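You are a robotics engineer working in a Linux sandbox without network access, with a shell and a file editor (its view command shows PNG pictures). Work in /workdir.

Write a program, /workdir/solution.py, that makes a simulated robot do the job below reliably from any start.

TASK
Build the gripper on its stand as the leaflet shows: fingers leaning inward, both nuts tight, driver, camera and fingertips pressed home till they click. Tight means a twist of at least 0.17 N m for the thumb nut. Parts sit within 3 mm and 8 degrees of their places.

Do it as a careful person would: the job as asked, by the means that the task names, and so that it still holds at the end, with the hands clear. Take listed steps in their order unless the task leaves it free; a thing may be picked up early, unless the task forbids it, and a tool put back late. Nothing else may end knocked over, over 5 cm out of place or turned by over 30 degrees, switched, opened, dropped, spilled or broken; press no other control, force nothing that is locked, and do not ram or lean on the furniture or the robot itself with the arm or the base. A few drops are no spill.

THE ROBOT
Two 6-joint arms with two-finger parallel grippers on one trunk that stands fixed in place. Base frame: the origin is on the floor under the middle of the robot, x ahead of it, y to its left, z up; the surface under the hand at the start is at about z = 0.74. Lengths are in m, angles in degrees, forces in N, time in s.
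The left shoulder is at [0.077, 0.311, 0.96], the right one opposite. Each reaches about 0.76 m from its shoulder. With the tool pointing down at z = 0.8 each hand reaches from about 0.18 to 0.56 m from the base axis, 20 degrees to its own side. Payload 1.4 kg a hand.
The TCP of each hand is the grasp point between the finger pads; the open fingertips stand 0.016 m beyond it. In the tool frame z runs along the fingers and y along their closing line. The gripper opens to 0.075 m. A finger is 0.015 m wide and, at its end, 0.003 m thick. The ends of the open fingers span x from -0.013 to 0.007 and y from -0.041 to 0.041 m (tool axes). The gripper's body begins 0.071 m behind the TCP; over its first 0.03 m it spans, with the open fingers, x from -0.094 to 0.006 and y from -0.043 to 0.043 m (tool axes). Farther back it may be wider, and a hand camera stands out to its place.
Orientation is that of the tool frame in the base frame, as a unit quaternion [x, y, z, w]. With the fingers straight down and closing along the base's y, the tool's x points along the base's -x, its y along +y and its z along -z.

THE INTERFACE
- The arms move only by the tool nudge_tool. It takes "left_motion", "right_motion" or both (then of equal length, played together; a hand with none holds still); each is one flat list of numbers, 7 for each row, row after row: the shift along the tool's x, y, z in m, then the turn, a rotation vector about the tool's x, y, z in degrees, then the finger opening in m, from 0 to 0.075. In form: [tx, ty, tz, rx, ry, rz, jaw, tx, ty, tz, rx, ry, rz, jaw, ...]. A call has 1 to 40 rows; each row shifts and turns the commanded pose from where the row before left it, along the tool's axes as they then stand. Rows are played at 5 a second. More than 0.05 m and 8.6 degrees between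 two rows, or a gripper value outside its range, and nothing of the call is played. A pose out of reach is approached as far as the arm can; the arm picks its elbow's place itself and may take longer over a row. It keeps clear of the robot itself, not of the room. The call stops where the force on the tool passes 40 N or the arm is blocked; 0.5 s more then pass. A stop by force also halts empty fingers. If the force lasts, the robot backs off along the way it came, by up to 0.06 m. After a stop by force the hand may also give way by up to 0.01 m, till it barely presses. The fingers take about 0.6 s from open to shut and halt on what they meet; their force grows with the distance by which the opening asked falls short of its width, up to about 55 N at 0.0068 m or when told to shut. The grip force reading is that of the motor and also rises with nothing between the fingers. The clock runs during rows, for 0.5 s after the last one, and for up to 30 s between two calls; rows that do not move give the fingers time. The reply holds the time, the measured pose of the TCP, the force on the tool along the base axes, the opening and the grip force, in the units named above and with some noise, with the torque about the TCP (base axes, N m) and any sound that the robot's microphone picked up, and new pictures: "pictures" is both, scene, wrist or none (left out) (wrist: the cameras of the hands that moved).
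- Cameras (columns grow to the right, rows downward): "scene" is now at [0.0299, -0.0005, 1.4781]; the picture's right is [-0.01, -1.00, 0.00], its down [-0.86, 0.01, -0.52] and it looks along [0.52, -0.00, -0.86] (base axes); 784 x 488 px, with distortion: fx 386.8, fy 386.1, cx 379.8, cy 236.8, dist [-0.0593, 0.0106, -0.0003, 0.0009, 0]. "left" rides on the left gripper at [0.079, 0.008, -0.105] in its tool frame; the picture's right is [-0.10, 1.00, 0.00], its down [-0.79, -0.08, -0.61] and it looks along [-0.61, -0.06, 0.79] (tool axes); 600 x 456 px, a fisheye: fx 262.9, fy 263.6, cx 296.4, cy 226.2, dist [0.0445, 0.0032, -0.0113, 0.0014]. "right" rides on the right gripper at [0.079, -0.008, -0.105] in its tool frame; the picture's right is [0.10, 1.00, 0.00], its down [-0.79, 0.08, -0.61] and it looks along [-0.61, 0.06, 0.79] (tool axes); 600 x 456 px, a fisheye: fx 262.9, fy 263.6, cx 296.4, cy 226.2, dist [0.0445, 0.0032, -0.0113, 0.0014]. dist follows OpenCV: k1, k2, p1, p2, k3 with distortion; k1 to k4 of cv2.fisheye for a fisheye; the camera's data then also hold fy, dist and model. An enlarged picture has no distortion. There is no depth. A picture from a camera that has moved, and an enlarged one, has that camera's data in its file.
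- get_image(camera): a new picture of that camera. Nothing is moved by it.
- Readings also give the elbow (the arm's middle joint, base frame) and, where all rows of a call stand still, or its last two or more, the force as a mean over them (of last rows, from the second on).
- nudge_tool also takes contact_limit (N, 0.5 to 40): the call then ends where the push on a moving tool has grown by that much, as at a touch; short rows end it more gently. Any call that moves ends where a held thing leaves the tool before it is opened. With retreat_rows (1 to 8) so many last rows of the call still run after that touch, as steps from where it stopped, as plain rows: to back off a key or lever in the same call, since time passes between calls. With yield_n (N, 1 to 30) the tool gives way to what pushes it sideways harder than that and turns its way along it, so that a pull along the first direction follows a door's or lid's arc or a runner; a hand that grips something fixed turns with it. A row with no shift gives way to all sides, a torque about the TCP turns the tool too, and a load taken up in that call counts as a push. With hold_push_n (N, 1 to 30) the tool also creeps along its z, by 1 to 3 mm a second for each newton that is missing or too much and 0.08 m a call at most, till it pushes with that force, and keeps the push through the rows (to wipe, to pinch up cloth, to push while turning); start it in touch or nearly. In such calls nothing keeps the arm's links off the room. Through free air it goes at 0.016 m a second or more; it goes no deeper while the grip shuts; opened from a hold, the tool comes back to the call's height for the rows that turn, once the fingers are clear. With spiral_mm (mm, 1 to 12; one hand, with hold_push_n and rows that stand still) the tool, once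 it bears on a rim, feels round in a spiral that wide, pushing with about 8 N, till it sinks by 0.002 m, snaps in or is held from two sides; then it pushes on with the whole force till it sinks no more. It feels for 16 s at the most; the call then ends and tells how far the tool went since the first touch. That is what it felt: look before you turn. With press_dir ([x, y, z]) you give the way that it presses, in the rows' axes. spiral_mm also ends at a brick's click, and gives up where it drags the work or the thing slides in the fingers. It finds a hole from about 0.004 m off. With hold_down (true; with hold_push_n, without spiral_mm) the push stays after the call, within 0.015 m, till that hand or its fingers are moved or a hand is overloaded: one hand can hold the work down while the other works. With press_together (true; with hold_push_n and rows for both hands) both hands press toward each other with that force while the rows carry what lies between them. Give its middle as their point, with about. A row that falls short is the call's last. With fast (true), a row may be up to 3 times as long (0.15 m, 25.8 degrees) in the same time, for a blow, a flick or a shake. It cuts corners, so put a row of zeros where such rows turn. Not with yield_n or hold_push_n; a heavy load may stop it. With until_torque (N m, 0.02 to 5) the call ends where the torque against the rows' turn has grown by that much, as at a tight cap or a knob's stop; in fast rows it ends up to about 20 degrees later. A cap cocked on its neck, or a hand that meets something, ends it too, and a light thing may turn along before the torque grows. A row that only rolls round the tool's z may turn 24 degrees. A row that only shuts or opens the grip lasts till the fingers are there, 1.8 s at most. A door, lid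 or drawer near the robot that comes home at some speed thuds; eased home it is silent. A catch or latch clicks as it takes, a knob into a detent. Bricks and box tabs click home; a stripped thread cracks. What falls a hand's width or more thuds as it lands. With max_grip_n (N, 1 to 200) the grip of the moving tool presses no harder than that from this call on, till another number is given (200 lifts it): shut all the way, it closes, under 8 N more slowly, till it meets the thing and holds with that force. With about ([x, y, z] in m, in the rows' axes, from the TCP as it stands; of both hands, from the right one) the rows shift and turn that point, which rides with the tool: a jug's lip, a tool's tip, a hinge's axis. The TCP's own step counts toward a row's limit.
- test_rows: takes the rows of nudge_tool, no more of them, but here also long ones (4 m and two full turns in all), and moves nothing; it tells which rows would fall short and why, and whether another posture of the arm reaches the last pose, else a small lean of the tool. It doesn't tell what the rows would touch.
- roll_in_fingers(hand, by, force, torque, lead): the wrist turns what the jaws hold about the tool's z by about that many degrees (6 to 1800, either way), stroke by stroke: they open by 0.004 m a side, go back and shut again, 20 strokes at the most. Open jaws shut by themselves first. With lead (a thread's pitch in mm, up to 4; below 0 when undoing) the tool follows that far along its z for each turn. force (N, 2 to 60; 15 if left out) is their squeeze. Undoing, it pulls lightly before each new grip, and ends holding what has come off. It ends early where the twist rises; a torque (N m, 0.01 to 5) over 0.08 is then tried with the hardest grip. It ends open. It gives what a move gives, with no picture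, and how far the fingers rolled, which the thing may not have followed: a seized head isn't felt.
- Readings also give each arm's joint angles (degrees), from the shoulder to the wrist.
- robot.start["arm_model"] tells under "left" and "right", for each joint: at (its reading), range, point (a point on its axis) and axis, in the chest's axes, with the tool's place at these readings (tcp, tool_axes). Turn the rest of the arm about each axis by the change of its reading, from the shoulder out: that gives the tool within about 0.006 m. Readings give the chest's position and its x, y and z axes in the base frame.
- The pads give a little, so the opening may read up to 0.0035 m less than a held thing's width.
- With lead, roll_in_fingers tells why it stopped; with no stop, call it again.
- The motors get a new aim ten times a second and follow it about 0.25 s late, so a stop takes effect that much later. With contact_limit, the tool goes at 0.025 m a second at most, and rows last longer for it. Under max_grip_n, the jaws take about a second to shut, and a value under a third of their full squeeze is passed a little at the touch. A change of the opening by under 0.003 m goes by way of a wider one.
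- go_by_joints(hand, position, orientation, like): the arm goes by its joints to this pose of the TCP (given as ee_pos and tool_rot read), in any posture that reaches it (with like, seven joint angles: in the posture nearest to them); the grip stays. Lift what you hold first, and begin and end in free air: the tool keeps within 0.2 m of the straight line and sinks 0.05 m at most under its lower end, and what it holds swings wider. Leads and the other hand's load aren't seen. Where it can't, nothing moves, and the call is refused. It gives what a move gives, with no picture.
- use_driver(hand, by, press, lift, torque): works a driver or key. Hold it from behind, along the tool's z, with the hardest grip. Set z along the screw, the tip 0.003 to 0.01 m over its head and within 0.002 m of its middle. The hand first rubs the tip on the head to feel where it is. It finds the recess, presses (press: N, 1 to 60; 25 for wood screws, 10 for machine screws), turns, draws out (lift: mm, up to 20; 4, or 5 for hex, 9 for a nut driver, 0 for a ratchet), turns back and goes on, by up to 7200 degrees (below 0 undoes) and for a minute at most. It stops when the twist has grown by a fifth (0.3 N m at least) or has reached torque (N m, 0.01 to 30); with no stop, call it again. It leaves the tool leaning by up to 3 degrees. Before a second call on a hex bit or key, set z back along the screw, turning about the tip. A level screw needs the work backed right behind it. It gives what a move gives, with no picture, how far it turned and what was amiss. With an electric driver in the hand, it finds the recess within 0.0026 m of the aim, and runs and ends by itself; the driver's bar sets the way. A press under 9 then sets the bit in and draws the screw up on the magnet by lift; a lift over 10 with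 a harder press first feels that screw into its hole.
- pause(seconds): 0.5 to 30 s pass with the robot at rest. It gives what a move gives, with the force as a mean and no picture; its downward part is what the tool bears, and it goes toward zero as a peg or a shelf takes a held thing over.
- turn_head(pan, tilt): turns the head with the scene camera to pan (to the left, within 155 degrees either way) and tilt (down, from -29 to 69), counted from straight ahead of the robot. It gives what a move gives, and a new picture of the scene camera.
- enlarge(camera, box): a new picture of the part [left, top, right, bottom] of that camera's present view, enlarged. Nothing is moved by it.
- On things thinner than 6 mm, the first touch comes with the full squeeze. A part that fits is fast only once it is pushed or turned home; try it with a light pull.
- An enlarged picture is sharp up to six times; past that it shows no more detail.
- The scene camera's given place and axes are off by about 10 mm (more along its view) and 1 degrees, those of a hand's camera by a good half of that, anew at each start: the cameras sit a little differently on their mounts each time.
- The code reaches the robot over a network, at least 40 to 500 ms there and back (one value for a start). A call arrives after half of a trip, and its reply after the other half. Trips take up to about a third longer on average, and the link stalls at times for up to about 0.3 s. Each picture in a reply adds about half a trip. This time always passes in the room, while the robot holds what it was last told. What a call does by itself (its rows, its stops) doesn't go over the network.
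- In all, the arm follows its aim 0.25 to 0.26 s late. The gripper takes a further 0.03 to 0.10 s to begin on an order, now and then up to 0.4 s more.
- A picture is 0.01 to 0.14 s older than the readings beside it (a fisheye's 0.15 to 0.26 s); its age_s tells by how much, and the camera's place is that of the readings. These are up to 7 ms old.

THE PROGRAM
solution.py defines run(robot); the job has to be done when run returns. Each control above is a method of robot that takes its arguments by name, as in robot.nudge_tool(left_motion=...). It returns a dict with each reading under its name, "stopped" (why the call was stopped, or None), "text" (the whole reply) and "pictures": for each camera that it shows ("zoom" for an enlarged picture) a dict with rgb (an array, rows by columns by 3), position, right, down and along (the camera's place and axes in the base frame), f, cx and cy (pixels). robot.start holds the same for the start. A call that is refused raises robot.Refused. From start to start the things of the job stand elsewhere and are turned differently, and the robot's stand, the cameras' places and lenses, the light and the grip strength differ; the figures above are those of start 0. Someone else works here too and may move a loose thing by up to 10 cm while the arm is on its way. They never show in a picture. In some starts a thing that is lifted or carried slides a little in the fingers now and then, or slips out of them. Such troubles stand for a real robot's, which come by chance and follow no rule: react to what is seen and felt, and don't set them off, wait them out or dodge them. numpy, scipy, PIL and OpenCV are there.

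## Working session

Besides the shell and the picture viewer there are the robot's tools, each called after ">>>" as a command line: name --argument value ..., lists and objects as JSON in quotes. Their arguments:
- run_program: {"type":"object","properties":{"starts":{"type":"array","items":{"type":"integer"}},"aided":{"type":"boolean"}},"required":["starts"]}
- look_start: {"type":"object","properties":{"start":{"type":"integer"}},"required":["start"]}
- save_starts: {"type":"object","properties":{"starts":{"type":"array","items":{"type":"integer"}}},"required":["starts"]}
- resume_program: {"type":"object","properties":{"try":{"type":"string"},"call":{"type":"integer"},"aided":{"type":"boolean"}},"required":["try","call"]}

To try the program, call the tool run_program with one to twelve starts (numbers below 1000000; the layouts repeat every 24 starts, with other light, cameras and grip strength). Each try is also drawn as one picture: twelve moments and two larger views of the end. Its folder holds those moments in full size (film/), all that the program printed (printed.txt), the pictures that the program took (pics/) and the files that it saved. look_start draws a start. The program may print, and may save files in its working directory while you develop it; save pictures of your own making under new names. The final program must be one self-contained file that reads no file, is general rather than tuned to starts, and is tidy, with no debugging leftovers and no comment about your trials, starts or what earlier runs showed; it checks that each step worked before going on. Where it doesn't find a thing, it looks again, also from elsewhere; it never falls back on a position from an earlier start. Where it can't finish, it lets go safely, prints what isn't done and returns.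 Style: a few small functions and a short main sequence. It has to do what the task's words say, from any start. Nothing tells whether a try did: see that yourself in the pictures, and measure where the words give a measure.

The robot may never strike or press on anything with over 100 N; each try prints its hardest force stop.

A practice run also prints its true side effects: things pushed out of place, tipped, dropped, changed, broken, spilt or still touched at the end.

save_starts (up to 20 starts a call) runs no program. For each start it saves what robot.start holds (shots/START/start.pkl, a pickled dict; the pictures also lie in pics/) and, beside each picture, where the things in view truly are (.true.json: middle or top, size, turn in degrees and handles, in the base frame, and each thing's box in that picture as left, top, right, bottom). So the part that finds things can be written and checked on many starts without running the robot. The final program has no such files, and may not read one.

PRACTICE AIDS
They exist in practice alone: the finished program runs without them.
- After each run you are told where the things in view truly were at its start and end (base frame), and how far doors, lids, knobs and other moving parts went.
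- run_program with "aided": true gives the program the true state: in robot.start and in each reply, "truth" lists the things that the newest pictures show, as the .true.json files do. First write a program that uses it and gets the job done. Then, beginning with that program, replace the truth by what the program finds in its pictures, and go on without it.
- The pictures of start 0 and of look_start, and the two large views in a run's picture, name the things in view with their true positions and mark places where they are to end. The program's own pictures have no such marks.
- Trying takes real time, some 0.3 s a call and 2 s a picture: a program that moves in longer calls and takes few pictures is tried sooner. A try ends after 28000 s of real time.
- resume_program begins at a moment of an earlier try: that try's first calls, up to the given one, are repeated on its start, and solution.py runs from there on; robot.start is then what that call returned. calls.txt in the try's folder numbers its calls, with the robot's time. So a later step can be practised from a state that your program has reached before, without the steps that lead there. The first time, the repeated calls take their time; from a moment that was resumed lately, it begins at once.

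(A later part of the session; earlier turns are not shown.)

```bash
cd /workdir && wc -l src/*.py && cat src/h_bench.py && cat runs/044_start172/printed.txt
```

```text
   124 src/a_geo.py
   127 src/b_body.py
    96 src/c_models.py
   236 src/d_view.py
   182 src/e_find.py
   207 src/f_arm.py
   195 src/g_plan.py
   377 src/h_bench.py
   462 src/i_work.py
    85 src/y_dev.py
   177 src/z_main.py
  2268 total


# ---------------------------------------------------------------- what the robot knows of the bench

# Postures of the left arm from which its camera overlooks the mat; in the first it is out of the way.
LOOKOUTS = [(78, 0, 8, 75, 0, 0), (45, 0, 8, 60, 0, 0), (5, 0, 8, 60, 0, 0), (-35, 0, 8, 60, 0, 0),
            (-25, 32, -35, 60, 0, 0), (0, 32, -35, 60, 0, 0), (30, 32, -35, 60, 0, 0)]
SURE = 0.6
GUESSES = np.random.default_rng(0).normal(size=(14, 6)) * np.linspace(1, 3, 14)[:, None]
MOVABLE = ("slider", "finger", "fingertip")

# How far off a part may be, usually and at worst: on the mat, in the grip, and in its seat.
ON_MAT = np.r_[3 * MM, 3 * MM, 0.01 * MM, 4 * DEG]
NEAR_MAT = np.r_[8 * MM, 8 * MM, 2.5 * MM, 4 * DEG]
FIRM_HOLD = np.r_[0.3 * MM, 0.2 * MM, 0.3 * MM, 0.2 * DEG, 0.3 * DEG, 0.2 * DEG]
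SLID_HOLD = np.r_[3 * MM, 0.6 * MM, 3 * MM, 0.8 * DEG, 10 * DEG, 0.8 * DEG]
PLAY_IN_SEAT = np.r_[0.6 * MM, 0.3 * MM, 0.05 * MM, 0.5 * DEG, 0.5 * DEG, 0.5 * DEG]
MOVED_IN_SEAT = np.r_[3 * MM, 0.6 * MM, 0.1 * MM, 1.5 * DEG, 1.5 * DEG, 1.5 * DEG]


class Bench:
    def __init__(self, robot):
        self.robot, self.sounds = robot, []
        self.arms = [Arm(robot, hand, self.sounds) for hand in HANDS]
        self.lenses = {name: View(picture) for name, picture in robot.start["pictures"].items()}
        self.things, self.stand, self.head_error, self.leaflet_quality = [], None, np.eye(4), 0.5
        self.mat, self.untouched = np.zeros(GROUND.shape[:2], bool), True

    def missing(self):
        known = [thing.kind for thing in self.things] + [arm.held.kind for arm in self.arms if arm.held]
        return [kind for kind in KIT if known.count(kind) < KIT[kind]]

    def besides(self, thing):
        return [other for other in self.things if other is not thing]

    def loose(self, kind):
        return [thing for thing in self.things if thing.loose and thing.kind == kind]

    def forget(self, thing):
        if thing.loose:
            self.things.remove(thing)

    def home(self, seat):
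        """Whether a catch holds the part: its click was the last sound, or two hard presses found the part right down."""
        return seat.clicks and (self.sounds[-1:] == ["snap"] or seat.bottomed > 1)

    def zoom(self, name, camera, points, margin):
        """An enlarged picture of these points, with a margin (m) round them."""
        lens, points = self.lenses[name], apply(inv(camera), np.atleast_2d(points))
        pixels, size = lens.project(points), np.array([lens.width, lens.height])
        shape = size / lens.width if name == "scene" else np.ones(2)
        wide = (np.ptp(pixels, axis=0) + 2 * margin * lens.focal / norm(points.mean(0))) / shape
        span = shape * np.clip(wide.max(), lens.width / (6 if name == "scene" else 3.3), (size / shape).min() - 2)
        corner = np.clip((pixels.min(0) + pixels.max(0) - span) / 2, 0, size - span)
        reply = self.robot.enlarge(camera=name, box=[int(value) for value in (*corner, *(corner + span))])
        return View(reply["pictures"]["zoom"])

    def find_stand(self, view):
        """Finds the stand, and by it the true height and tilt of the head's camera."""
        for spot in TopView(view, view.told).spots("stand", [])[:5]:
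            rough = recognise(view, view.told, "stand", spot, [])
            frame = rough.frame
            if rough.quality > 0.4:
                near = self.zoom("scene", view.told, apply(frame, BODY["stand"].corners), 0.015)
                fit = Fit([near], lambda x: [[(BODY["stand"], inv(view.told) @ nudged(frame, x), True)]],
                          [0.02] * 3 + [2 * DEG] * 3, 18, 12)
                note("stand", rough.quality, fit.quality)  #DEV
                if fit.quality > SURE:
                    camera = level(view.told, nudged(frame, fit.x))
                    frame = camera @ inv(view.told) @ nudged(frame, fit.x)
                    self.stand = Thing("stand", flat(*frame[:2, 3], TABLE_Z, yaw_of(frame)))
                    self.things, self.head_error = [self.stand], inv(view.told) @ camera
                    return

    def find_leaflet(self, view, camera):
        """Finds the leaflet, which stands behind the stand and must not be touched."""
        yaws = [yaw_of(self.stand.frame) + turn for turn in range(-9, 10, 3)]
        for x in np.arange(-0.24, 0.25, 0.06):
            fit = recognise(view, camera, "leaflet", apply(self.stand.frame, (x, 0.27, 0.1)), [], yaws=yaws)
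            if fit.quality > self.leaflet_quality:
                self.things = [thing for thing in self.things if thing.kind != "leaflet"] + [Thing("leaflet", fit.frame)]
                self.leaflet_quality = fit.quality
        note("leaflet", self.leaflet_quality, [t.middle * 1000 for t in self.things if t.kind == "leaflet"])  #DEV

    def search(self, name, view, camera, hiding=()):
        """Looks for the missing parts in one picture, and forgets parts whose places it shows bare."""
        top = TopView(view, camera)
        self.mat |= top.mat
        for thing in [thing for thing in self.things if thing.loose and thing.on_mat]:
            place = (sample(view.cover(scene_of([thing], camera)), top.pixels) > 0) & top.inside
            if place.sum() > 30 and (np.linalg.norm(top.colour[place], axis=1) < 0.16).mean() > 0.75:
                note("gone", thing.kind)  #DEV
                self.things.remove(thing)
        for kind in self.missing():
            for spot in top.spots(kind, scene_of(self.things, camera) + list(hiding))[:KIT[kind] + 2]:
                if kind in self.missing() and all(norm((t.middle - spot)[:2]) > 0.012 for t in self.things):
                    near = self.zoom(name, camera, spot, 1.2 * BODY[kind].radius + 0.02)
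                    fit = (recognise if self.untouched else recognise_fallen)(
                        near, camera, kind, spot, scene_of(self.things, camera) + list(hiding))
                    note("search", name, kind, spot * 1000, fit.quality, tilt_of(fit.frame))  #DEV
                    if fit.quality > SURE:
                        self.things.append(Thing(kind, fit.frame, not self.untouched))

    def survey(self, pan=0):
        """Looks over the bench with the head; gives its camera's true pose."""
        view = View(self.robot.turn_head(pan=pan, tilt=60)["pictures"]["scene"])
        if self.stand is None:
            self.find_stand(view)
        else:
            fit = Fit([view], lambda x: [scene_of(self.things, view.told @ nudged(self.head_error, x))],
                      [0.01] * 3 + [0.7 * DEG] * 3, 5, 12)
            self.head_error = nudged(self.head_error, fit.x * (fit.quality > 0.5))
        camera = view.told @ self.head_error
        if self.stand is not None:
            if self.leaflet_quality < 0.8:
                self.find_leaflet(view, camera)
            if not self.built("bin"):
                self.things += [Thing("bin", pose(), body=body) for body in TopView(view, camera).bins()]
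            self.search("scene", view, camera)
        return camera

    def built(self, *kinds):
        return [thing for thing in self.things if not thing.loose and thing.kind in kinds]

    def stack(self, thing, frame):
        """The poses of a part in this pose and of the parts that are built onto it."""
        frames = {thing: frame}
        for other in self.built(*KIT):
            if other.seat.base is thing:
                frames.update(self.stack(other, frame @ other.seat.relative))
        return frames

    def find_slider(self, view, camera, slider):
        """Corrects the poses of a slider and of the parts on it, which move along the channel together."""
        def frames(x):
            return self.stack(slider, nudged(self.stand.frame @ slider.seat.relative, x, EZ * 0.028))

        def layout(x):
            return [[(thing.body, inv(camera) @ frame, True) for thing, frame in frames(x).items()] + hiding]

        def fitted(starts):
            fits = [Fit([view], layout, MOVED_IN_SEAT, 4, start=start) for start in starts]
            return max(fits, key=lambda fit: fit.support)

        hiding = scene_of([thing for thing in self.things if thing not in frames(np.zeros(6))], camera, False)
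        best = fitted([(shift * MM, 0, 0, 0, lean * DEG, 0) for shift in np.arange(-9, 10, 1.5) for lean in (0, -3)])
        if best.quality < 0.7:
            best = fitted([best.x] + [(shift * MM, 0, 0, roll * DEG, -2 * DEG, 0)
                                      for shift in np.arange(-9, 10, 1.5) for roll in (-3.5, -2, 2, 3.5)])
        note("  gauge", best.quality, best.support, best.x[:3] * 1000, best.x[3:6] / DEG)  #DEV
        if best.support > 22:
            for thing, frame in frames(best.x).items():
                thing.frame = frame

    def gauge(self):
        """Measures with the head where the sliders have got to."""
        for arm in self.arms:
            self.park(arm)
        camera, fixed = self.survey(), self.built("stand", *set(KIT).difference(MOVABLE))
        hiding = scene_of([thing for thing in self.things if thing not in fixed], camera, False)
        view = self.zoom("scene", camera, apply(self.stand.frame, EZ * 0.09), 0.08)
        fit = Fit([view], lambda x: [scene_of(fixed, nudged(camera, x)) + hiding], [0.005] * 3 + [0.3 * DEG] * 3, 6, 15)
        for slider in self.built("slider") if fit.quality > 0.45 else ():
            self.find_slider(view, nudged(camera, fit.x), slider)
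        note_riders(self, view, nudged(camera, fit.x), fit.quality)  #DEV

    def find_mount(self, arm, view):
        """Finds how the hand's camera sits, from the outlines of the fingers."""
        def layout(x):
            return [hand_scene(inv(nudged(MOUNT[arm.hand], x)), arm.width, True)]

        scene = layout(np.zeros(6))[0]
        shifts = np.mgrid[-11:12, -11:12, -20:21:2].reshape(3, -1).T * MM
        scores = Trace(view, scene).scores(scene, shifts)
        fit = best_of(Fit([view], layout, [0.004, 0.004, 0.007] + [0.2 * DEG] * 3, 4, start=(*shifts[k], 0, 0, 0))
                      for k in np.argsort(-scores)[:3])
        note("mount", arm.hand, fit.x[:3] * 1000, fit.x[3:] / DEG, fit.quality)  #DEV
        if fit.quality > arm.mount_quality:
            arm.mount, arm.mount_quality = nudged(MOUNT[arm.hand], fit.x), fit.quality

    def landmarks(self, arm):
        things = [thing for thing in self.things if thing.kind not in ("leaflet", "bin")]
        things.sort(key=lambda thing: thing.loose * norm(thing.middle - arm.tool[:3, 3] + 0.05 * EZ))
        return things[:sum(not thing.loose for thing in things) + 8]

    def locate(self, arm, view, things=None):
        """Finds where the hand truly is from a picture of its camera; false if the picture does not tell."""
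        camera, root, own, things = arm.camera, arm.camera_doubt(), arm.own_scene(), things or self.landmarks(arm)
        blur = view.focal[0] * (norm(root[3:5]) + norm(root[:2]) / 0.25) / 1.5

        def layout(x):
            return [scene_of(things, nudged(camera, root @ x)) + own]

        best = Fit([view], layout, np.ones(6), np.clip(blur, 5, 12), np.clip(2.5 * blur, 8, 50))
        for start in GUESSES:
            if best.quality < SURE:
                best = best_of([best, Fit([view], layout, np.full(6, 2.0), 12, 40, start)])
        note_fix(arm, view, layout, best, root, camera)  #DEV
        if best.quality > 0.47:
            arm.learn(nudged(camera, root @ best.x), root @ best.spread @ root.T)
        return best.quality > 0.47

    def look(self, arm, rows):
        """Plays the rows, takes a picture with the hand's camera and finds the hand's place by it."""
        arm.play(rows + arm.wait(1), "wrist")
        view = View(arm.reply["pictures"][arm.hand])
        if arm.mount_quality < 0.8 and not arm.held:
            self.find_mount(arm, view)
        self.locate(arm, view)
        return view

    def hiding(self, arm, things):
        """All but these things, as they stand in the way of the hand's camera."""
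        return scene_of([thing for thing in self.things if thing not in things], arm.camera, False) + arm.own_scene()

    def refit(self, arm, view, thing):
        """Corrects the place of a thing on the mat from the hand's picture; gives how well it fits."""
        back, hiding = inv(arm.camera), self.hiding(arm, [thing])

        def fitted(doubt, sweep):
            return fit_part(view, thing.body, lambda x: back @ slid(thing.frame, x), hiding, doubt, sweep)

        fit = best_of([fitted(ON_MAT, 0), fitted(ON_MAT, 8)])
        if fit.quality < 0.75:
            fit = better(fit, fitted(NEAR_MAT, 8))
        note("refit", thing.kind, fit.x[:3] * 1000, yaw_of(inv(thing.frame) @ arm.camera @ fit.frame), fit.x[-1] * 100, fit.quality, fit.support)  #DEV
        if fit.quality > 0.5:
            thing.frame = arm.camera @ fit.frame
        return fit.quality

    def find_hold(self, arm, view):
        """Finds how the held part sits between the fingers; the search is wider if it seems to have slid."""
        back, hiding = inv(arm.mount), self.hiding(arm, [])[:-1]

        def fitted(doubt, sweep=0, tilt=0):
            return fit_part(view, arm.held.body, lambda x: nudged(back, x, PAD) @ arm.hold, hiding, doubt, sweep,
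                            (0, 0, 0, 0, tilt * DEG, 0))

        best = fitted(FIRM_HOLD)
        note("  held firm", best.quality, best.x[:3] * 1000, best.x[3:6] / DEG, best.x[-1] * 100, best.support)  #DEV
        if best.quality < min(0.85, arm.hold_quality - 0.04):
            best = best_of([best, fitted(FIRM_HOLD, 3)])
            for tilt in (0, 2.5, -2.5, 6, -6, 11, -11, 19, -19):
                if best.quality < 0.8:
                    best = better(best, fitted(SLID_HOLD, 9, tilt))
            note("  held wide", best.quality, best.x[:3] * 1000, best.x[3:6] / DEG, best.x[-1] * 100, best.support)  #DEV
        arm.hold_quality = best.quality if best.quality > 0.5 else 1.0
        if best.quality > 0.45:
            arm.hold = arm.mount @ best.frame

    def close_look(self, arm, points, margin, things):
        """An enlarged picture from the hand, whose place is corrected by these things in it."""
        camera, root, view = arm.camera, arm.camera_doubt(), self.zoom(arm.hand, arm.camera, points, margin)
        hiding, scale = self.hiding(arm, things), view.focal[0] * MM / 0.16

        def layout(x):
            return [scene_of(things, nudged(camera, root @ x)) + hiding]

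        fit = best_of(Fit([view], layout, np.ones(6), reach * scale, sweep * scale) for reach, sweep in ((1.5, 0), (1, 4)))
        for start in GUESSES[:10]:
            if fit.quality < 0.5:
                fit = better(fit, Fit([view], layout, np.full(6, 2.0), 2 * scale, 7 * scale, start))
        note_fix(arm, view, layout, fit, root, camera)  #DEV
        if fit.quality > 0.45:
            arm.learn(nudged(camera, root @ fit.x), root @ fit.spread @ root.T)
        return view

    def find_seat(self, arm, view, thing, lift=0.0):
        """Corrects the pose of a part on the stand, whose height is unsure by lift; gives how well it fits."""
        back, hiding = inv(arm.camera), self.hiding(arm, [thing])

        def fitted(doubt, sweep=0, tilt=0):
            return fit_part(view, thing.body, lambda x: back @ nudged(thing.frame, x), hiding,
                            doubt + np.eye(6)[2] * lift, sweep, (0, 0, 0, 0, tilt * DEG, 0))

        best = best_of([fitted(PLAY_IN_SEAT), fitted(PLAY_IN_SEAT, 5)])
        for tilt in (0, -2.5, 2.5, -5, 5, -8, 8):
            if best.quality < 0.75:
                best = better(best, fitted(MOVED_IN_SEAT, 8 + 2 * lift / MM, tilt))
        note("  seat", thing.kind, best.quality, best.x[:3] * 1000, best.x[3:6] / DEG, best.x[-1] * 100, best.support)  #DEV
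        if best.quality > 0.5 and (thing.loose or best.support > 20):
            thing.frame = arm.camera @ best.frame
        return best.quality

    def identify(self, arm, thing):
        """Finds from close by how a part lies on the mat, or forgets it."""
        view = self.close_look(arm, thing.middle, thing.body.radius + 0.035,
                               [other for other in self.landmarks(arm) if other is not thing])
        fit = recognise_fallen(view, arm.camera, thing.kind, thing.middle, self.hiding(arm, [thing]))
        believed, thing.frame, thing.doubtful, thing.stays_in_reach = thing.frame, fit.frame, False, False
        quality = fit.quality if fit.quality > 0.7 else max(fit.quality, self.refit(arm, view, thing))
        note("! identify", thing.kind, quality, thing.middle * 1000, thing.frame[2, :3], true_pose(thing))  #DEV
        note_all(self, arm, view)  #DEV
        if quality < 0.53:
            thing.frame = believed
            if self.refit(arm, view, thing) < SURE:
                self.forget(thing)

    def inspect(self, arm, seat):
        """A close look at the held part, at its seat and at the part that the seat moves with.

        A finger is not followed while its tip touches it, as the hand would lever it off its post."""
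        body, bearer = arm.held.body, seat.twin or (None if seat.base is self.stand else seat.base)
        points = np.vstack([apply(frame, body.corners) for frame in (seat.frame, arm.tool @ arm.hold)])
        view = self.close_look(arm, points, max(0.012, 0.06 - body.radius),
                               [thing for thing in self.landmarks(arm) if thing is not bearer])
        self.find_hold(arm, view)
        if bearer and seat.height(arm.load) > seat.entry + (0.5 if seat.clicks else -2) * MM:
            if 0 < self.find_seat(arm, view, bearer) < 0.47 and bearer.kind == "finger":
                self.things.remove(bearer)
                raise Trouble("the finger is not to be seen in its seat")
        note_all(self, arm, view)  #DEV

    def get_bearings(self):
        """Finds the stand, the parts and the hands' true places."""
        for arm in self.arms:
            self.find_mount(arm, self.lenses[arm.hand])
            self.park(arm)
        for pan in (0, 30, -30, 0):
            if self.stand is None:
                self.survey(pan)
        if self.stand is None:
            raise Trouble("the stand is not in sight")
        offsets = []
        for arm in self.arms:
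            parked = arm.reply
            arm.take(self.robot.start)
            if self.locate(arm, self.lenses[arm.hand]):
                offsets.append((arm.tool - arm.reading)[:3, 3] * (1, 1, 0))
            arm.take(parked)
        for arm in self.arms:
            arm.base = np.mean(offsets or [arm.base], 0)
        if self.missing():
            self.look_round()
        self.untouched = False

    def look_round(self, kinds=KIT):
        """Looks for missing parts of these kinds: with the head, then with each hand from several places."""
        def lacking():
            return set(kinds) & set(self.missing())

        for arm in self.arms:
            self.park(arm)
        for pan in (0, 35, -35):
            if lacking():
                self.survey(pan)
        for arm in sorted(self.arms, key=lambda arm: norm(ARM_BASE[arm.hand] - self.stand.middle)):
            for posture in LOOKOUTS:
                if lacking():
                    self.park(arm, posture)
                    self.search(arm.hand, self.look(arm, arm.wait(1)), arm.camera, arm.own_scene())
            self.park(arm)

    def way_rows(self, arm, joints):
        arm.anchor()
        return arm.through(find_way(arm, joints, self.things)[1:])

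    def park(self, arm, posture=LOOKOUTS[0]):
        joints = np.radians(posture) * np.r_[np.sign(ARM_BASE[arm.hand][1]), [1] * 5]
        if abs(arm.joints - joints).max() > 4 * DEG and gap_at(arm, joints, self.things) > 0.02:
            arm.play(self.way_rows(arm, joints))

    def travel(self, arm, tool):
        """Brings the hand to the first roomy pose above this one, with the other arm out of its way, and looks."""
        for other in self.arms:
            if other is not arm:
                self.park(other)
            other.target = tool if other is arm else None
        joints = arm.solve(tool)[0]
        if arm.blur(joints) > 6 * MM:
            self.look(arm, self.way_rows(arm, raised(arm, joints, max(tool[2, 3] + 0.05, TABLE_Z + 0.17), -0.02)))
        tools = np.array([shifted(tool, EZ * up) for up in np.arange(0, 0.07, 0.01)])
        gaps = [min(gap_at(arm, joints, self.things), 0.012) if room > 2 else -1 for joints, room in zip(*arm.solve(tools))]
        tool = tools[np.argmax(gaps - 0.02 * tools[:, 2, 3])]
        arm.lag = np.zeros(6)
        rows = self.way_rows(arm, arm.solve(shifted(tool, EZ * RUN_IN))[0])
        return tool, self.look(arm, rows + arm.lower(tool))
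trouble: no channel is in sight and within reach
trouble: no channel is in sight and within reach
trouble: no channel is in sight and within reach
trouble: no channel is in sight and within reach
trouble: no channel is in sight and within reach
trouble: no channel is in sight and within reach
trouble: no channel is in sight and within reach
trouble: no channel is in sight and within reach
Given up, as no channel is in sight and within reach. Not done: channel, pinion, slider, slider, cover, nut, nut, finger, finger, fingertip, fingertip, camera, centring.
```

```bash
cd /workdir && cat src/e_find.py && cat t45.py && sed -n 1,60p t33.py
```

```text
# ---------------------------------------------------------------- finding things on the mat

DEG = np.radians(1)
CELL = 2.5 * MM
GROUND = np.dstack(np.broadcast_arrays(np.arange(-0.1, 1, CELL)[:, None], np.arange(-1, 1, CELL), TABLE_Z))

# Against the mat: lightness, red less green and blue less green (logarithms), and the patch's area in mm2.
LOOKS = {"stand": (-0.2, 0.23, 0.1, 23000), "channel": (0.16, 0.24, 0.11, 8400), "cover": (-0.6, 0.2, 0.1, 8000),
         "slider": (-0.38, -0.16, 0.43, 2000), "camera": (-0.44, 0.65, 0.04, 2000),
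         "fingertip": (-0.22, 0.5, -0.31, 1000), "nut": (-0.3, 0.3, -0.37, 770), "pinion": (-0.55, 0.24, -0.36, 670),
         "finger": (0.17, 0.21, 0.07, 1460), "motor": (-0.2, 0.21, 0.03, 1050), "driver": (-0.65, -0.27, -0.16, 650)}


def cells_of(points):
    return ((points - GROUND[0, 0])[:, :2] / CELL).round().astype(np.int32)


class Thing:
    """A thing on the bench. A part is loose until it is built in, and doubtful while it may lie otherwise than it seems."""

    def __init__(self, kind, frame, doubtful=False, body=None):
        self.kind, self.body, self.frame, self.doubtful = kind, body or BODY[kind], frame, doubtful
        self.loose, self.stays_in_reach, self.seat, self.stops = kind in KIT, False, None, 0

    @property
    def middle(self):
        return apply(self.frame, self.body.middle)

    @property
    def corners(self):
        return apply(self.frame, self.body.corners)

    @property
    def on_mat(self):
        return self.corners[:, 2].min() < TABLE_Z + 0.005

    @property
    def toppled(self):
        return self.on_mat and tilt_of(self.frame) > 20


def scene_of(things, camera, traced=True):
    back = inv(camera)
    return [(thing.body, back @ thing.frame, traced) for thing in things]


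class TopView:
    """A picture laid flat on the table, as colours relative to the mat."""

    def __init__(self, view, camera):
        self.view, self.camera = view, camera
        points = apply(inv(camera), GROUND)
        self.pixels = view.project(points)
        seen = view.shows(self.pixels) & (points[..., 2] > 0)
        tone = cv2.GaussianBlur(np.log(sample(view.rgb, self.pixels).astype(np.float32) + 12), (0, 0), 0.6)
        hue = tone[..., ::2] - tone[..., 1:2]
        green = seen & (hue[..., 0] < -0.15) & (hue[..., 1] < 0.12) & (np.hypot(*GROUND.T[:2]).T < 0.7)
        self.mat = seen & (np.linalg.norm(hue - (np.median(hue[green], 0) if green.any() else 9), axis=2) < 0.1)
        weight = cv2.erode(self.mat.astype(np.uint8), np.ones((5, 5)))
        tone -= cv2.blur(tone * weight[..., None], (51, 51)) / (cv2.blur(1.0 * weight, (51, 51))[..., None] + 1e-6)
        self.colour = np.dstack([tone.mean(2), tone[..., ::2] - tone[..., 1:2]])
        self.inside = np.zeros_like(weight)
        wide = cv2.findNonZero(cv2.morphologyEx(weight, cv2.MORPH_OPEN, np.ones((9, 9))))
        if wide is not None:
            cv2.fillConvexPoly(self.inside, cv2.convexHull(wide), 1)
        self.inside = seen & (self.inside > 0)

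    def bins(self):
        """Blocks that take up all the room where a big yellow thing may stand."""
        yellow = (self.colour[..., 1] > 0.2) & (self.colour[..., 2] < -0.35) & self.view.shows(self.pixels)
        yellow = cv2.dilate(yellow.astype(np.uint8), np.ones((5, 5)))
        outlines = [cv2.approxPolyDP(cv2.convexHull(outline), 2, True)[:, 0]
                    for outline in cv2.findContours(yellow, cv2.RETR_EXTERNAL, cv2.CHAIN_APPROX_SIMPLE)[0]
                    if cv2.contourArea(outline) * CELL ** 2 > 0.015]
        blocks = [[GROUND[row, column] / MM + EZ * up for column, row in outline for up in (0, 130)]
                  for outline in outlines]
        return [Body([Solid(block, drawn=False)]) for block in blocks]

    def spots(self, kind, known):
        """Where the middle of such a part may be, the likeliest first, leaving out the known scene."""
        *colour, area = LOOKS[kind]
        way = unit(np.array(colour[1:]))
        along, across = self.colour[..., 1:] @ way, self.colour[..., 1:] @ (way[1], -way[0])
        taken = sample(cv2.dilate(self.view.cover(known), np.ones((3, 3))), self.pixels) > 0
        mask = (self.inside & ~taken & (along > 0.13) & (abs(across) < 0.05 + 0.35 * along)).astype(np.float32)
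        size = 0.45 * np.sqrt(area) * MM / CELL
        near = cv2.GaussianBlur(mask, (0, 0), size)
        peak = near - cv2.GaussianBlur(near, (0, 0), 1.7 * size)
        tops = np.argwhere((peak > 0.1) & (peak == cv2.dilate(peak, np.ones((int(2 * size) * 2 + 1,) * 2))))
        mean = cv2.GaussianBlur(self.colour * mask[..., None], (0, 0), size)
        found, eye = [], self.camera[:3, 3]
        height = BODY[kind].middle[2] * (1.25 if kind == "motor" else 0.7)  # The motor's sides mirror the mat.
        for at in map(tuple, tops):
            odd = norm([*((mean[at] / near[at] - colour) / (0.2, 0.1, 0.08)), np.log(peak[at] / 0.35) / 0.25])
            found.append((odd, GROUND[at] + (eye - GROUND[at]) * height / (eye[2] - TABLE_Z)))
        return [spot for odd, spot in sorted(found, key=lambda item: item[0]) if odd < 5.5]


def slid(frame, x):
    """The frame shifted by x[:3] and turned by x[3] about the vertical."""
    return pose(frame[:3, 3] + x[:3], rot(EZ * x[3]) @ frame[:3, :3])


def dragged(frame, to):
    """The frame shifted and turned toward another, but only as it can on a level ground."""
    return slid(frame, (*(to - frame)[:2, 3], 0, rotvec(to @ inv(frame))[2]))


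def resting(body, turn=np.eye(3)):
    """The pose of a body that is turned so, with its middle over the origin and its lowest corner on the ground."""
    return pose(-np.r_[(turn @ body.middle)[:2], (body.corners @ turn[2]).min()], turn)


def toppled_rests(kind):
    """The poses other than upright in which a part is likely to come to rest."""
    body, ups = BODY[kind], [EZ]
    cloud = np.random.default_rng(0).uniform(body.corners.min(0), body.corners.max(0), (20000, 3))
    weight, planes = cloud[body.depth(cloud) < 0].mean(0), ConvexHull(body.corners).equations
    heights = -planes @ (*weight, 1)
    for down, height in zip(planes[:, :3], heights):
        steady = (planes @ (*(weight + height * down), 1)).max() < 0.01 * MM and height < 2.6 * heights.min()
        if steady and all(apply(turn, up) @ down > -0.94 for up in ups for turn in symmetries(kind)):
            ups.append(-down)
    return [resting(body, rot(unit(np.cross(up, EZ) + 1e-6 * EX) * np.arccos(max(up[2], -1)))) for up in ups[1:]]


def recognise(view, camera, kind, spot, known, rest=None, yaws=None):
    """The best fit of such a part, lying near the spot, to the picture. Its pose is the fit's frame."""
    body, back = BODY[kind], inv(camera)
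    sweep = view.focal[0] / norm(spot - camera[:3, 3]) * (0.006 + 0.3 * body.radius)
    hiding = [(other, frame, False) for other, frame, _ in known]

    def promise(frame):
        scene = [(body, back @ frame, True)]
        trace = Trace(view, scene)
        return trace.best_shift(scene, sweep)[1] if len(trace.owner) > 20 else -1

    def fitted(frame):
        fit = Fit([view], lambda x: [[(body, back @ slid(frame, x), True)] + hiding],
                  [0.02, 0.02, 0.001, 0.2], max(5, sweep / 4), sweep)
        sight = frame[:3, 3] - camera[:3, 3]
        fit.frame = shifted(slid(frame, fit.x), -sight * fit.x[2] / sight[2])
        return fit

    frames = [flat(*spot[:2], TABLE_Z, yaw) @ (resting(body) if rest is None else rest)
              for yaw in yaws or range(0, PERIOD[kind] or 1, 4 if kind in ("channel", "cover") else 10)]
    return best_of(map(fitted, sorted(frames, key=promise)[-4:]))


def recognise_propped(view, camera, body, frame, known, tilt):
    """Fits a part that lies nearly in this pose, but is propped up on something with about that tilt."""
    def place(x):
        middle = apply(frame, body.middle)
        return shifted(resting(body, rot(x[2:]) @ frame[:3, :3]), (*(middle[:2] + x[:2]), TABLE_Z))

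    hiding, scale = [(other, there, False) for other, there, _ in known], view.focal[0] * MM / apart(frame, camera)[0]
    fit = Fit([view], lambda x: [[(body, inv(camera) @ place(x), True)] + hiding], [0.01, 0.01, 0.25, 0.25, 0.25],
              max(5, 3 * scale), 5 * scale, (0, 0, *tilt, 0))
    fit.frame = place(fit.x)
    return fit


def recognise_fallen(view, camera, kind, spot, known):
    """Like recognise, for a part that may have toppled. The cover is the same either way up; the pinion rolls."""
    rests = [rest @ flat(0, 0, 0, spin) for rest in toppled_rests(kind) if kind != "cover"
             for spin in ((0, 12, 24) if kind == "pinion" else (0,))]
    fits = [recognise(view, camera, kind, spot, known, rest, range(first, first + 90, 10))
            for rest in rests for first in range(0, 360, 90)]
    fits = sorted([recognise(view, camera, kind, spot, known)] + fits, key=lambda fit: -fit.support)
    if fits[0].quality > 0.7:
        return fits[0]
    return better(fits[0], best_of(recognise_propped(view, camera, BODY[kind], fit.frame, known, tilt)
                                   for fit in fits[:3] for tilt in ((0.2, 0), (0, 0.2), (-0.2, 0), (0, -0.2))))


def level(camera, frame):
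    """The camera's pose, changed as little as it takes to make a thing that it saw stand flat on the table."""
    axis = np.cross(frame[:3, 2], EZ)
    turned = pose(camera[:3, 3], rot(axis) @ camera[:3, :3])
    return shifted(turned, EZ * (TABLE_Z - (turned @ inv(camera) @ frame)[2, 3]))
exec(open('t33.py').read().split("if __name__")[0])
def pic_of(run,n):
    F=pickle.load(open(f'runs/{run}/fix.pkl','rb'));names=[int(l.split()[3]) for l in open(f'runs/{run}/out.txt') if l.split()[2:3]==['fix']]
    fx=F[names.index(n)];p=(fx['reading']@MOUNT[fx['hand']])[:3,3]
    c=[(norm(np.array(json.load(open(f))['position'])-p),f) for f in glob.glob(f'runs/{run}/pics/*_{"zoom" if fx["zoom"] else fx["hand"]}.json')]
    d,f=min(c);return fx,View(loadpic(f[:-5]+'.png')),d
def pose_arm(b,fx,width):
    arm=b.arms[HANDS.index(fx['hand'])];arm.joints,arm.reading,arm.width,arm.mount=fx['q'],fx['reading'],width,fx['mount'];arm.camera_doubt();arm.learn(fx['cam'],fx['spread']);return arm
if __name__=='__main__':
  run='033_start101';b,built=dev_load(glob.glob(f'runs/{run}/ck_13_*')[0],R())
  th=b.loose('camera')[0];g=grasp_at((0,0,20),90,42,44,0)
  fx,v,d=pic_of(run,216);arm=pose_arm(b,fx,.06);print(d)
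  f=arm.tool@inv(g.tool);th.frame=flat(*f[:2,3],TABLE_Z+.0022,yaw_of(f))
  for n in (216,217,218,219):
    fx,v,d=pic_of(run,n);arm=pose_arm(b,fx,.06);b.refit(arm,v,th);print(d,th.frame[:3,3]*1000,off_grasp(arm,th.frame@g.tool)[:3]*1000)
  b.things.remove(th)
  for n in (222,223,225):
    fx,v,d=pic_of(run,n);arm=pose_arm(b,fx,.0428);arm.held,arm.hold,arm.hold_quality=th,inv(g.tool),1
    b.find_hold(arm,v)
    back,hiding=inv(arm.mount),b.hiding(arm,[])[:-1];sight=unit(PAD-arm.mount[:3,3])*(1,0,1)
    for s in (-10,-5,5,10):
        f=fit_part(v,th.body,lambda x:nudged(back,x,PAD)@inv(g.tool),hiding,SLID_HOLD,9,(*(sight*s*MM),0,0,0));print('   ',s,f.quality.round(2),f.x[:3]*1000,f.x[3:6]/DEG)
exec(open('lib.py').read());exec(open('src/z_main.py').read())
class R: pass
def heads(run):
    out=[]
    for f in sorted(glob.glob(f'runs/{run}/pics/*_zoom.json'),key=lambda f:int(f.split('/')[-1].split('_')[0])):
        j=json.load(open(f))
        if j['position'][2]>1.3: out.append(f[:-5]+'.png')
    return out
if __name__=='__main__':
  data=[]
  for run,ck,k in (('026_start55','11',-4),('026_start55','14',-3)):
    bench,built=dev_load(glob.glob(f'runs/{run}/ck_{ck}_*')[0],R());v=View(loadpic(heads(run)[k]))
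    fixed=[t for t in bench.things if t.kind!='leaflet' and not t.loose and t.kind not in MOVABLE];cam=v.told@bench.head_error
    f=Fit([v],lambda x:[scene_of(fixed,nudged(cam,x))+scene_of(bench.riders(),cam,False)],[.005]*3+[.3*DEG]*3,6,15);cam=nudged(cam,f.x);print(f.quality)
    data.append((bench,v,cam))
  def test(kind,body,doubt):
    return np.array([best_of(fit_part(v,body,lambda x:inv(cam)@nudged(t.frame,x),scene_of(b.besides(t),cam,False),doubt,0,(s*MM,0,0,0,0,0)) for s in (-1.5,0,1.5)).quality for b,v,cam in data for t in b.things if t.kind==kind])
  for x0,x1,z,y in ((-8.9,10.95,19.6,10.9),(-8.9,10,19.6,10.9),(-9,9,19.6,11),(-9,9,20,11),(-10,10,19.6,11),(-9.5,9.5,19.6,11),(-8,9,19.6,11),(-9,8.5,19.6,11)):
    print(x0,x1,z,y,test('finger',Body([box(0, 0, 22, 26, 0, z), Solid(square(x0, x1, -y, y, z) + square(-19, -5, -10, 10, 54)),box(-12, 0, 8, 14, 54, 66), box(-12, 0, 8, 14, 66, 67.5, 1)]),MOVED_IN_SEAT))
  for c,l in ((36.5,30.9),(36.5,30),(36.5,29.4),(36,30),(37,30),(36.5,31.8)):
    print(c,l,test('cover',Body([box(0, 0, 150, 56, 0, 7.9), *(box(s * c, 0, l, 17.4, 0, 7.9, hole=True) for s in SIDES),*(rod(x, 0, r, 0, 7.9, hole=True) for x, r in ((-66, 3.4), (0, 7.2), (66, 3.4)))]),PLAY_IN_SEAT))
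```

```bash
cd /workdir && cat src/z_main.py && sed -n 1,140p src/i_work.py
```

```text
# ---------------------------------------------------------------- the job

# How far from the middle the sliders' posts go in, and where they end (mm): the fingers sag inward within their
# play, so the posts have to end a little farther out for sliders and fingertips alike to be near their places.
SPREAD, END_SPREAD = 35.3, 36.9
# Each part, the step whose part bears it (else the stand), its place on that (mm and degrees), and the heights (mm)
# at which it meets the rim and at which it has to be pressed or turned to go on.
STEPS = [("driver", None, (-37, 0, 25.6, 0), 9.3, 4.2), ("motor", None, (0, 0, 25.6, 0), 12.4, 0),
         ("channel", None, (0, 0, 70.1, 0), 35.8, 0), ("pinion", 1, (0, 0, 49.6, -1.5), 14.4, 0),
         ("slider", None, (SPREAD, 0, 75.2, 0), 10.5, 0), ("slider", None, (-SPREAD, 0, 75.2, 180), 10.5, 0),
         ("cover", None, (0, 0, 85.7, 0), 20.2, 0),
         ("nut", None, (66, 0, 93.6, 0), 12.3, 6.4), ("nut", None, (-66, 0, 93.6, 0), 12.3, 6.4),
         ("finger", 4, (0, 0, 21, 0), 14, 0), ("finger", 5, (0, 0, 21, 0), 14, 0),
         ("fingertip", 9, (-12, 0, 54.2, 0), 13.3, 4.2), ("fingertip", 10, (-12, 0, 54.2, 0), 13.3, 4.2),
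         ("camera", None, (0, -46, 44, 0), 8.9, 4.2)]


def seat_of(step, stand, built):
    kind, on, (x, y, z, yaw), entry, rest = step
    twin = built[-1] if kind == "slider" == built[-1].kind else None
    return Seat(kind, built[on] if on else stand, flat(x * MM, y * MM, z * MM, yaw), entry * MM, rest * MM, twin)


def back_off(bench):
    """Brings the hands clear, leaving a held part in its seat if it is there, else on the mat."""
    for arm in bench.arms:
        seat = arm.held and arm.held.seat
        if seat and (seat.holds(arm.load) or bench.home(seat)):
            leave(bench, arm, seat)
        if not arm.held and arm.jaw == 0:
            arm.play(arm.wait(1, arm.width + 0.012))
        if arm.tool[2, 3] < TABLE_Z + 0.2:
            arm.play(arm.shift(EZ * 0.045, 0.005))
        if arm.held:
            set_down(bench, arm)
        bench.park(arm)


def persist(action, bench, *arguments):
    """Does an action until it succeeds, beginning anew after each trouble, if it can in another way."""
    for arm in bench.arms:
        arm.target, arm.mishaps = None, []
    for attempt in range(8):
        try:
            if attempt:
                back_off(bench)
            return action(bench, *arguments)
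        except (Trouble, bench.robot.Refused) as trouble:
            reason = str(trouble)
            print("trouble:", reason)
            note("TROUBLE", trouble)  #DEV
            for arm in bench.arms:
                if arm.target is not None:
                    arm.mishaps.append(arm.target)
    raise Trouble(reason)


def look_over(bench, seat):
    """Makes sure of where and how the loose parts lie."""
    bench.survey()
    if seat.tried and seat.kind in bench.missing():
        bench.gauge()
        look_in_seat(bench, seat)
    if bench.missing():
        bench.look_round()
    for thing in [thing for thing in bench.things if thing.doubtful]:
        examine(bench, thing)


def make_room(bench, built):
    """Moves the loose parts that would be out of reach by the time of their turn."""
    planned = []
    for step in STEPS[len(built):]:
        seat = seat_of(step, bench.stand, built + planned)
        for thing in bench.loose(seat.kind):
            if planned and thing.on_mat and not thing.stays_in_reach:
                now = Move(source_site(bench, thing))
                if Move(source_site(bench, thing, planned)).cost > now.cost + RELAY_COST:
                    pick(bench, thing, now, seat)
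                    set_down(bench, now.arm)
        planned.append(Thing(seat.kind, seat.frame))
    for thing in bench.things:
        thing.stays_in_reach = True


def fetch(bench, seat):
    """Takes a part to its seat or sets it upright; where one grasp will not do, to a better place on the mat."""
    thing, move = choose(bench, seat)
    pick(bench, thing, move, seat)
    onward = Move(goal_site(bench, thing, seat, move.arm))
    if onward.cost >= Move(goal_site(bench, thing, seat)).cost + relay_cost(thing) + 1:
        thing.stops += 1
        set_down(bench, move.arm)
    elif thing.toppled:
        lay(bench, move.arm, onward.frame)
    else:
        move.arm.hold = move.arm.hold @ inv(onward.frame) @ seat.frame
        put(bench, move.arm, seat)


def fit(bench, seat, built):
    """Works on until a part is seen in its seat and, if it is to click, has clicked; gives the part.

    If the part that bears it has come off, that is fitted again first."""
    if seat.base not in bench.things:
        number = built.index(seat.base)
        built[number] = seat.base = fit(bench, seat.base.seat, built)
    look_over(bench, seat)
    make_room(bench, built)
    for _ in range(8):
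        if bench.built("slider"):
            bench.gauge()
        thing = min(bench.loose(seat.kind), key=lambda thing: norm((thing.frame - seat.frame)[:3, 3]), default=None)
        if not thing or not (seat.holds(thing.frame) or bench.home(seat)):
            fetch(bench, seat)
        elif seat.clicks and not bench.home(seat):
            move = move_in_place(bench, thing)
            grip(bench, thing, move, seat)
            move.arm.play(move.arm.glide(seat.tool(move.arm, 5 * MM)))
            leave(bench, move.arm, seat)
        else:
            if not seat.movable and seat.kind != "motor":
                thing.frame = shifted(seat.frame, EZ * seat.rest * (not seat.clicks))
            thing.loose, thing.seat = False, seat
            return thing
    raise Trouble(f"the {seat.kind} does not stay in its seat")


def spread_out(bench, kind, spread, tolerance):
    """Moves the sliders or the fingers along the channel until both stand in place, and rights one that leans aside."""
    def short(thing):
        return spread * MM - abs(apply(inv(bench.stand.frame) @ thing.frame, EZ * 0.01)[0])

    for attempt in range(10):
        bench.gauge()
        worst = max(bench.built(kind), key=lambda thing: abs(short(thing)))
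        if abs(short(worst)) < (tolerance + 0.04 * attempt) * MM:
            worst = max(bench.built(kind), key=lambda thing: abs(thing.frame[2, 1]))
            if abs(worst.frame[2, 1]) < (1.8 + 0.3 * attempt) * DEG:
                return
        shift_along(bench, worst, short(worst))
    raise Trouble(f"the {kind}s do not stay in their places")


def build(bench, built):
    for step in STEPS[len(built):]:
        dev_save(len(built), bench, built)  #DEV
        seat = seat_of(step, bench.stand, built)
        bench.sounds.clear()
        thing = persist(fit, bench, seat, built)
        for _ in range(2 * (seat.kind == "nut")):
            persist(screw_down, bench, thing, seat)
        if seat.twin:
            persist(spread_out, bench, "slider", SPREAD, 2.3)
        built.append(thing)


def run(robot):
    robot = Spy(robot)  #DEV
    bench, built = Bench(robot), []
    try:
        persist(Bench.get_bearings, bench)
        note("missing", bench.missing())  #DEV
        build(bench, built)
        dev_save(len(built), bench, built)  #DEV
        persist(spread_out, bench, "finger", END_SPREAD, 0.45)
        print("The gripper is built.")
    except Trouble as trouble:
        print(f"Given up, as {trouble}. Not done:", *(f"{step[0]}," for step in STEPS[len(built):]), "centring.")
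        note("NOT DONE", trouble)  #DEV
    try:
        persist(back_off, bench)
    except Trouble as trouble:
        print(f"The hands are not clear, as {trouble}.")
    dev_end()  #DEV


# ---------------------------------------------------------------- taking parts and leaving them on the mat

RELAY_COST = 7.0
# How the jaws may meet a part on the mat: how far askew (degrees), how much wider than it (mm), and at what cost.
APPROACHES = np.array([(0, 16, 0), (0, 9, 5)] + [(s * skew, 16 + skew / 2, 0) for skew in (8, 16, 24, 32) for s in SIDES])


class Seat:
    """Where a part belongs. It meets the rim at the height entry, and slides in freely down to the height rest.

    A slider meshes with the pinion only as far from the middle as its twin is."""

    def __init__(self, kind, base, relative, entry=0.0, rest=0.0, twin=None):
        self.kind, self.base, self.relative, self.entry, self.rest, self.twin = kind, base, relative, entry, rest, twin
        self.clicks, self.movable = kind in ("driver", "fingertip", "camera"), kind in MOVABLE
        self.tried, self.bottomed = False, 0

    @property
    def frame(self):
        travel = (inv(self.base.frame) @ self.twin.frame + self.relative)[0, 3] if self.twin else 0.0
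        return self.base.frame @ self.relative @ pose(EX * travel)

    def tool(self, arm, height):
        return shifted(self.frame, self.frame[:3, 2] * height) @ inv(arm.hold)

    def height(self, frame):
        """How high a part in this pose is above the seat, at its highest corner."""
        corners = BODY[self.kind].corners
        return (apply(inv(self.frame) @ frame, corners) - corners)[:, 2].max()

    def aside(self, frame):
        off = twist(inv(self.frame) @ frame)
        turn = off[3:] * (0.4, 0.4, 0.8 * bool(PERIOD[self.kind]))
        return np.hypot(norm(off[:2]), norm(turn) * BODY[self.kind].radius)

    def holds(self, frame):
        """Whether a part in this pose is as far in as it slides by itself."""
        play = 3.2 if self.twin else 8 if self.movable else 2.5
        slack = 4 if self.kind == "finger" else 2.2
        return self.height(frame) < self.rest + slack * MM and self.aside(frame) < play * MM


def grasps_for(thing):
    """The grasps for a part as it lies, with the jaws' ends clear of the mat."""
    def lifted(grasp):
        lowest = apply(thing.frame @ grasp.tool, JAWS[0].filled[0].corners)[:, 2].min()
        return Grasp(shifted(grasp.tool, thing.frame[2, :3] * max(TABLE_Z + 2 * MM - lowest, 0)), grasp.width, grasp.cost)

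    if not thing.toppled:
        return GRASPS[thing.kind]
    grasps = [grasp for grasp in grasps_of(thing.kind, range(-180, 180, 6))
              if grasp.cost < 1.7 and (thing.frame @ grasp.tool)[2, 2] < -0.5]
    slopes = [abs((thing.frame @ grasp.tool)[2, 1]) for grasp in grasps]
    return [lifted(grasp) for grasp, slope in zip(grasps, slopes) if slope < min(slopes) + 0.1]


def source_site(bench, thing, planned=()):
    """The ways to take a part. On the mat the jaws may meet it askew, and turn it square as they shut."""
    turnable = thing.toppled or thing.on_mat and PERIOD[thing.kind] > 90
    skews, spares, costs = APPROACHES[:None if turnable else 2].T
    up, pivot = thing.frame[2, :3], GRASPS[thing.kind][0].point
    frames = [nudged(thing.frame, (0, 0, 0, *(up * skew * DEG)), pivot) for skew in skews]
    site = Site(bench.arms, grasps_for(thing), frames, bench.besides(thing) + list(planned), spares * MM, 0.045, 0.6)
    jamming = np.outer([grasp.width / 0.08 for grasp in site.grasps], abs(skews))
    swinging = np.outer([300 * norm(np.cross(up, grasp.point - pivot)) ** 2 for grasp in site.grasps], abs(skews))
    site.cost += costs + swinging + np.where(jamming > 7, np.inf, jamming)
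    return site


def free_poses(bench, body, turn):
    """Poses on the mat for a body that is turned so: in front of the stand or beside it, with room all round."""
    taken = ~bench.mat * np.uint8(1)
    for thing in bench.things:
        cv2.fillConvexPoly(taken, cv2.convexHull(cells_of(thing.corners)[:, ::-1]), 1)
    free, back = cv2.distanceTransform(1 - taken, cv2.DIST_L2, 5) * CELL, inv(bench.stand.frame)
    rests = [flat(0, 0, 0, yaw) @ resting(body, turn) for yaw in range(0, 360, 30)]
    frames = [shifted(rest, spot) for spot in GROUND[::16, ::16][free[::16, ::16] > 0.035]
              if spot[0] > 0.23 and apply(back, spot)[1] < 0.03 and norm(apply(back, spot)) < 0.5 for rest in rests]
    frames = [frame for frame in frames if free[tuple(cells_of(apply(frame, body.probes)).T)].min() > 0.022]
    if not frames:
        raise Trouble("there is no room on the mat")
    return frames


def some(frames, count):
    return np.random.default_rng(0).permutation(frames)[:count]


def goal_site(bench, thing, seat, holder=None):
    """Where a part goes next, in any grasp or in that of its holder: to its seat, or, if it has toppled, upright."""
    arms, grasps = held_grasp(holder) if holder else (bench.arms, grasps_for(thing))
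    if not thing.toppled:
        frames = [seat.frame @ turn for turn in symmetries(seat.kind)]
        weight = 3.5 if seat.kind == "fingertip" else 1
        return Site(arms, grasps, frames, bench.besides(thing), 0.006, seat.entry + 0.03, weight)
    axes = np.unique([(thing.frame @ grasp.tool)[:3, 1].round(4) for grasp in grasps_for(thing)], axis=0)
    turns = [rot(axis * angle * DEG) @ thing.frame[:3, :3] for axis in axes for angle in (40, 70, 80, 90, 100)]
    least = min(map(tilt_of, turns))
    frames = some([frame for turn in turns if tilt_of(turn) < least + 31
                   for frame in free_poses(bench, thing.body, turn)], 1500)
    site = Site(arms, grasps, frames, bench.besides(thing), 0.016, 0.045, 0.6)
    site.cost += [(tilt_of(frame) - least) / 3 for frame in frames]
    return site


def held_grasp(arm):
    """The arm and its grasp, reckoned a little higher, as the part may drop the last of its way."""
    return [arm], [Grasp(inv(arm.hold) @ pose(-EZ * 1.5 * MM), arm.width + MM)]


def relay_cost(thing):
    """The cost of a stop on the mat, which grows with each stop that the part has made already."""
    return RELAY_COST * (1 + thing.toppled + thing.stops)


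def choose(bench, seat):
    """The part to take next for a seat, and how: straight to its goal if that is easy enough."""
    options = []
    for thing in bench.loose(seat.kind):
        source, goal = source_site(bench, thing), goal_site(bench, thing, seat)
        direct, first = Move(source, goal), Move(source)
        urge = 100 * (not thing.on_mat)
        options += [(direct.cost - urge, thing, direct),
                    (first.cost + Move(goal).cost + relay_cost(thing) - urge, thing, first)]
    cost, thing, move = min(options, key=lambda option: option[0], default=(np.inf, None, None))
    if np.isinf(cost):
        raise Trouble(f"no {seat.kind} is in sight and within reach")
    return thing, move


def examine(bench, thing):
    """Goes to see from close by how a part lies."""
    above = flat(*thing.middle[:2], thing.corners[:, 2].max())
    move = Move(Site(bench.arms, GRASPS["motor"], [above], bench.things, 0.035, 0.02))
    if np.isfinite(move.cost):
        move.arm.wait(0, move.opening)
        bench.travel(move.arm, move.frame @ move.grasp.tool)
        bench.identify(move.arm, thing)
```

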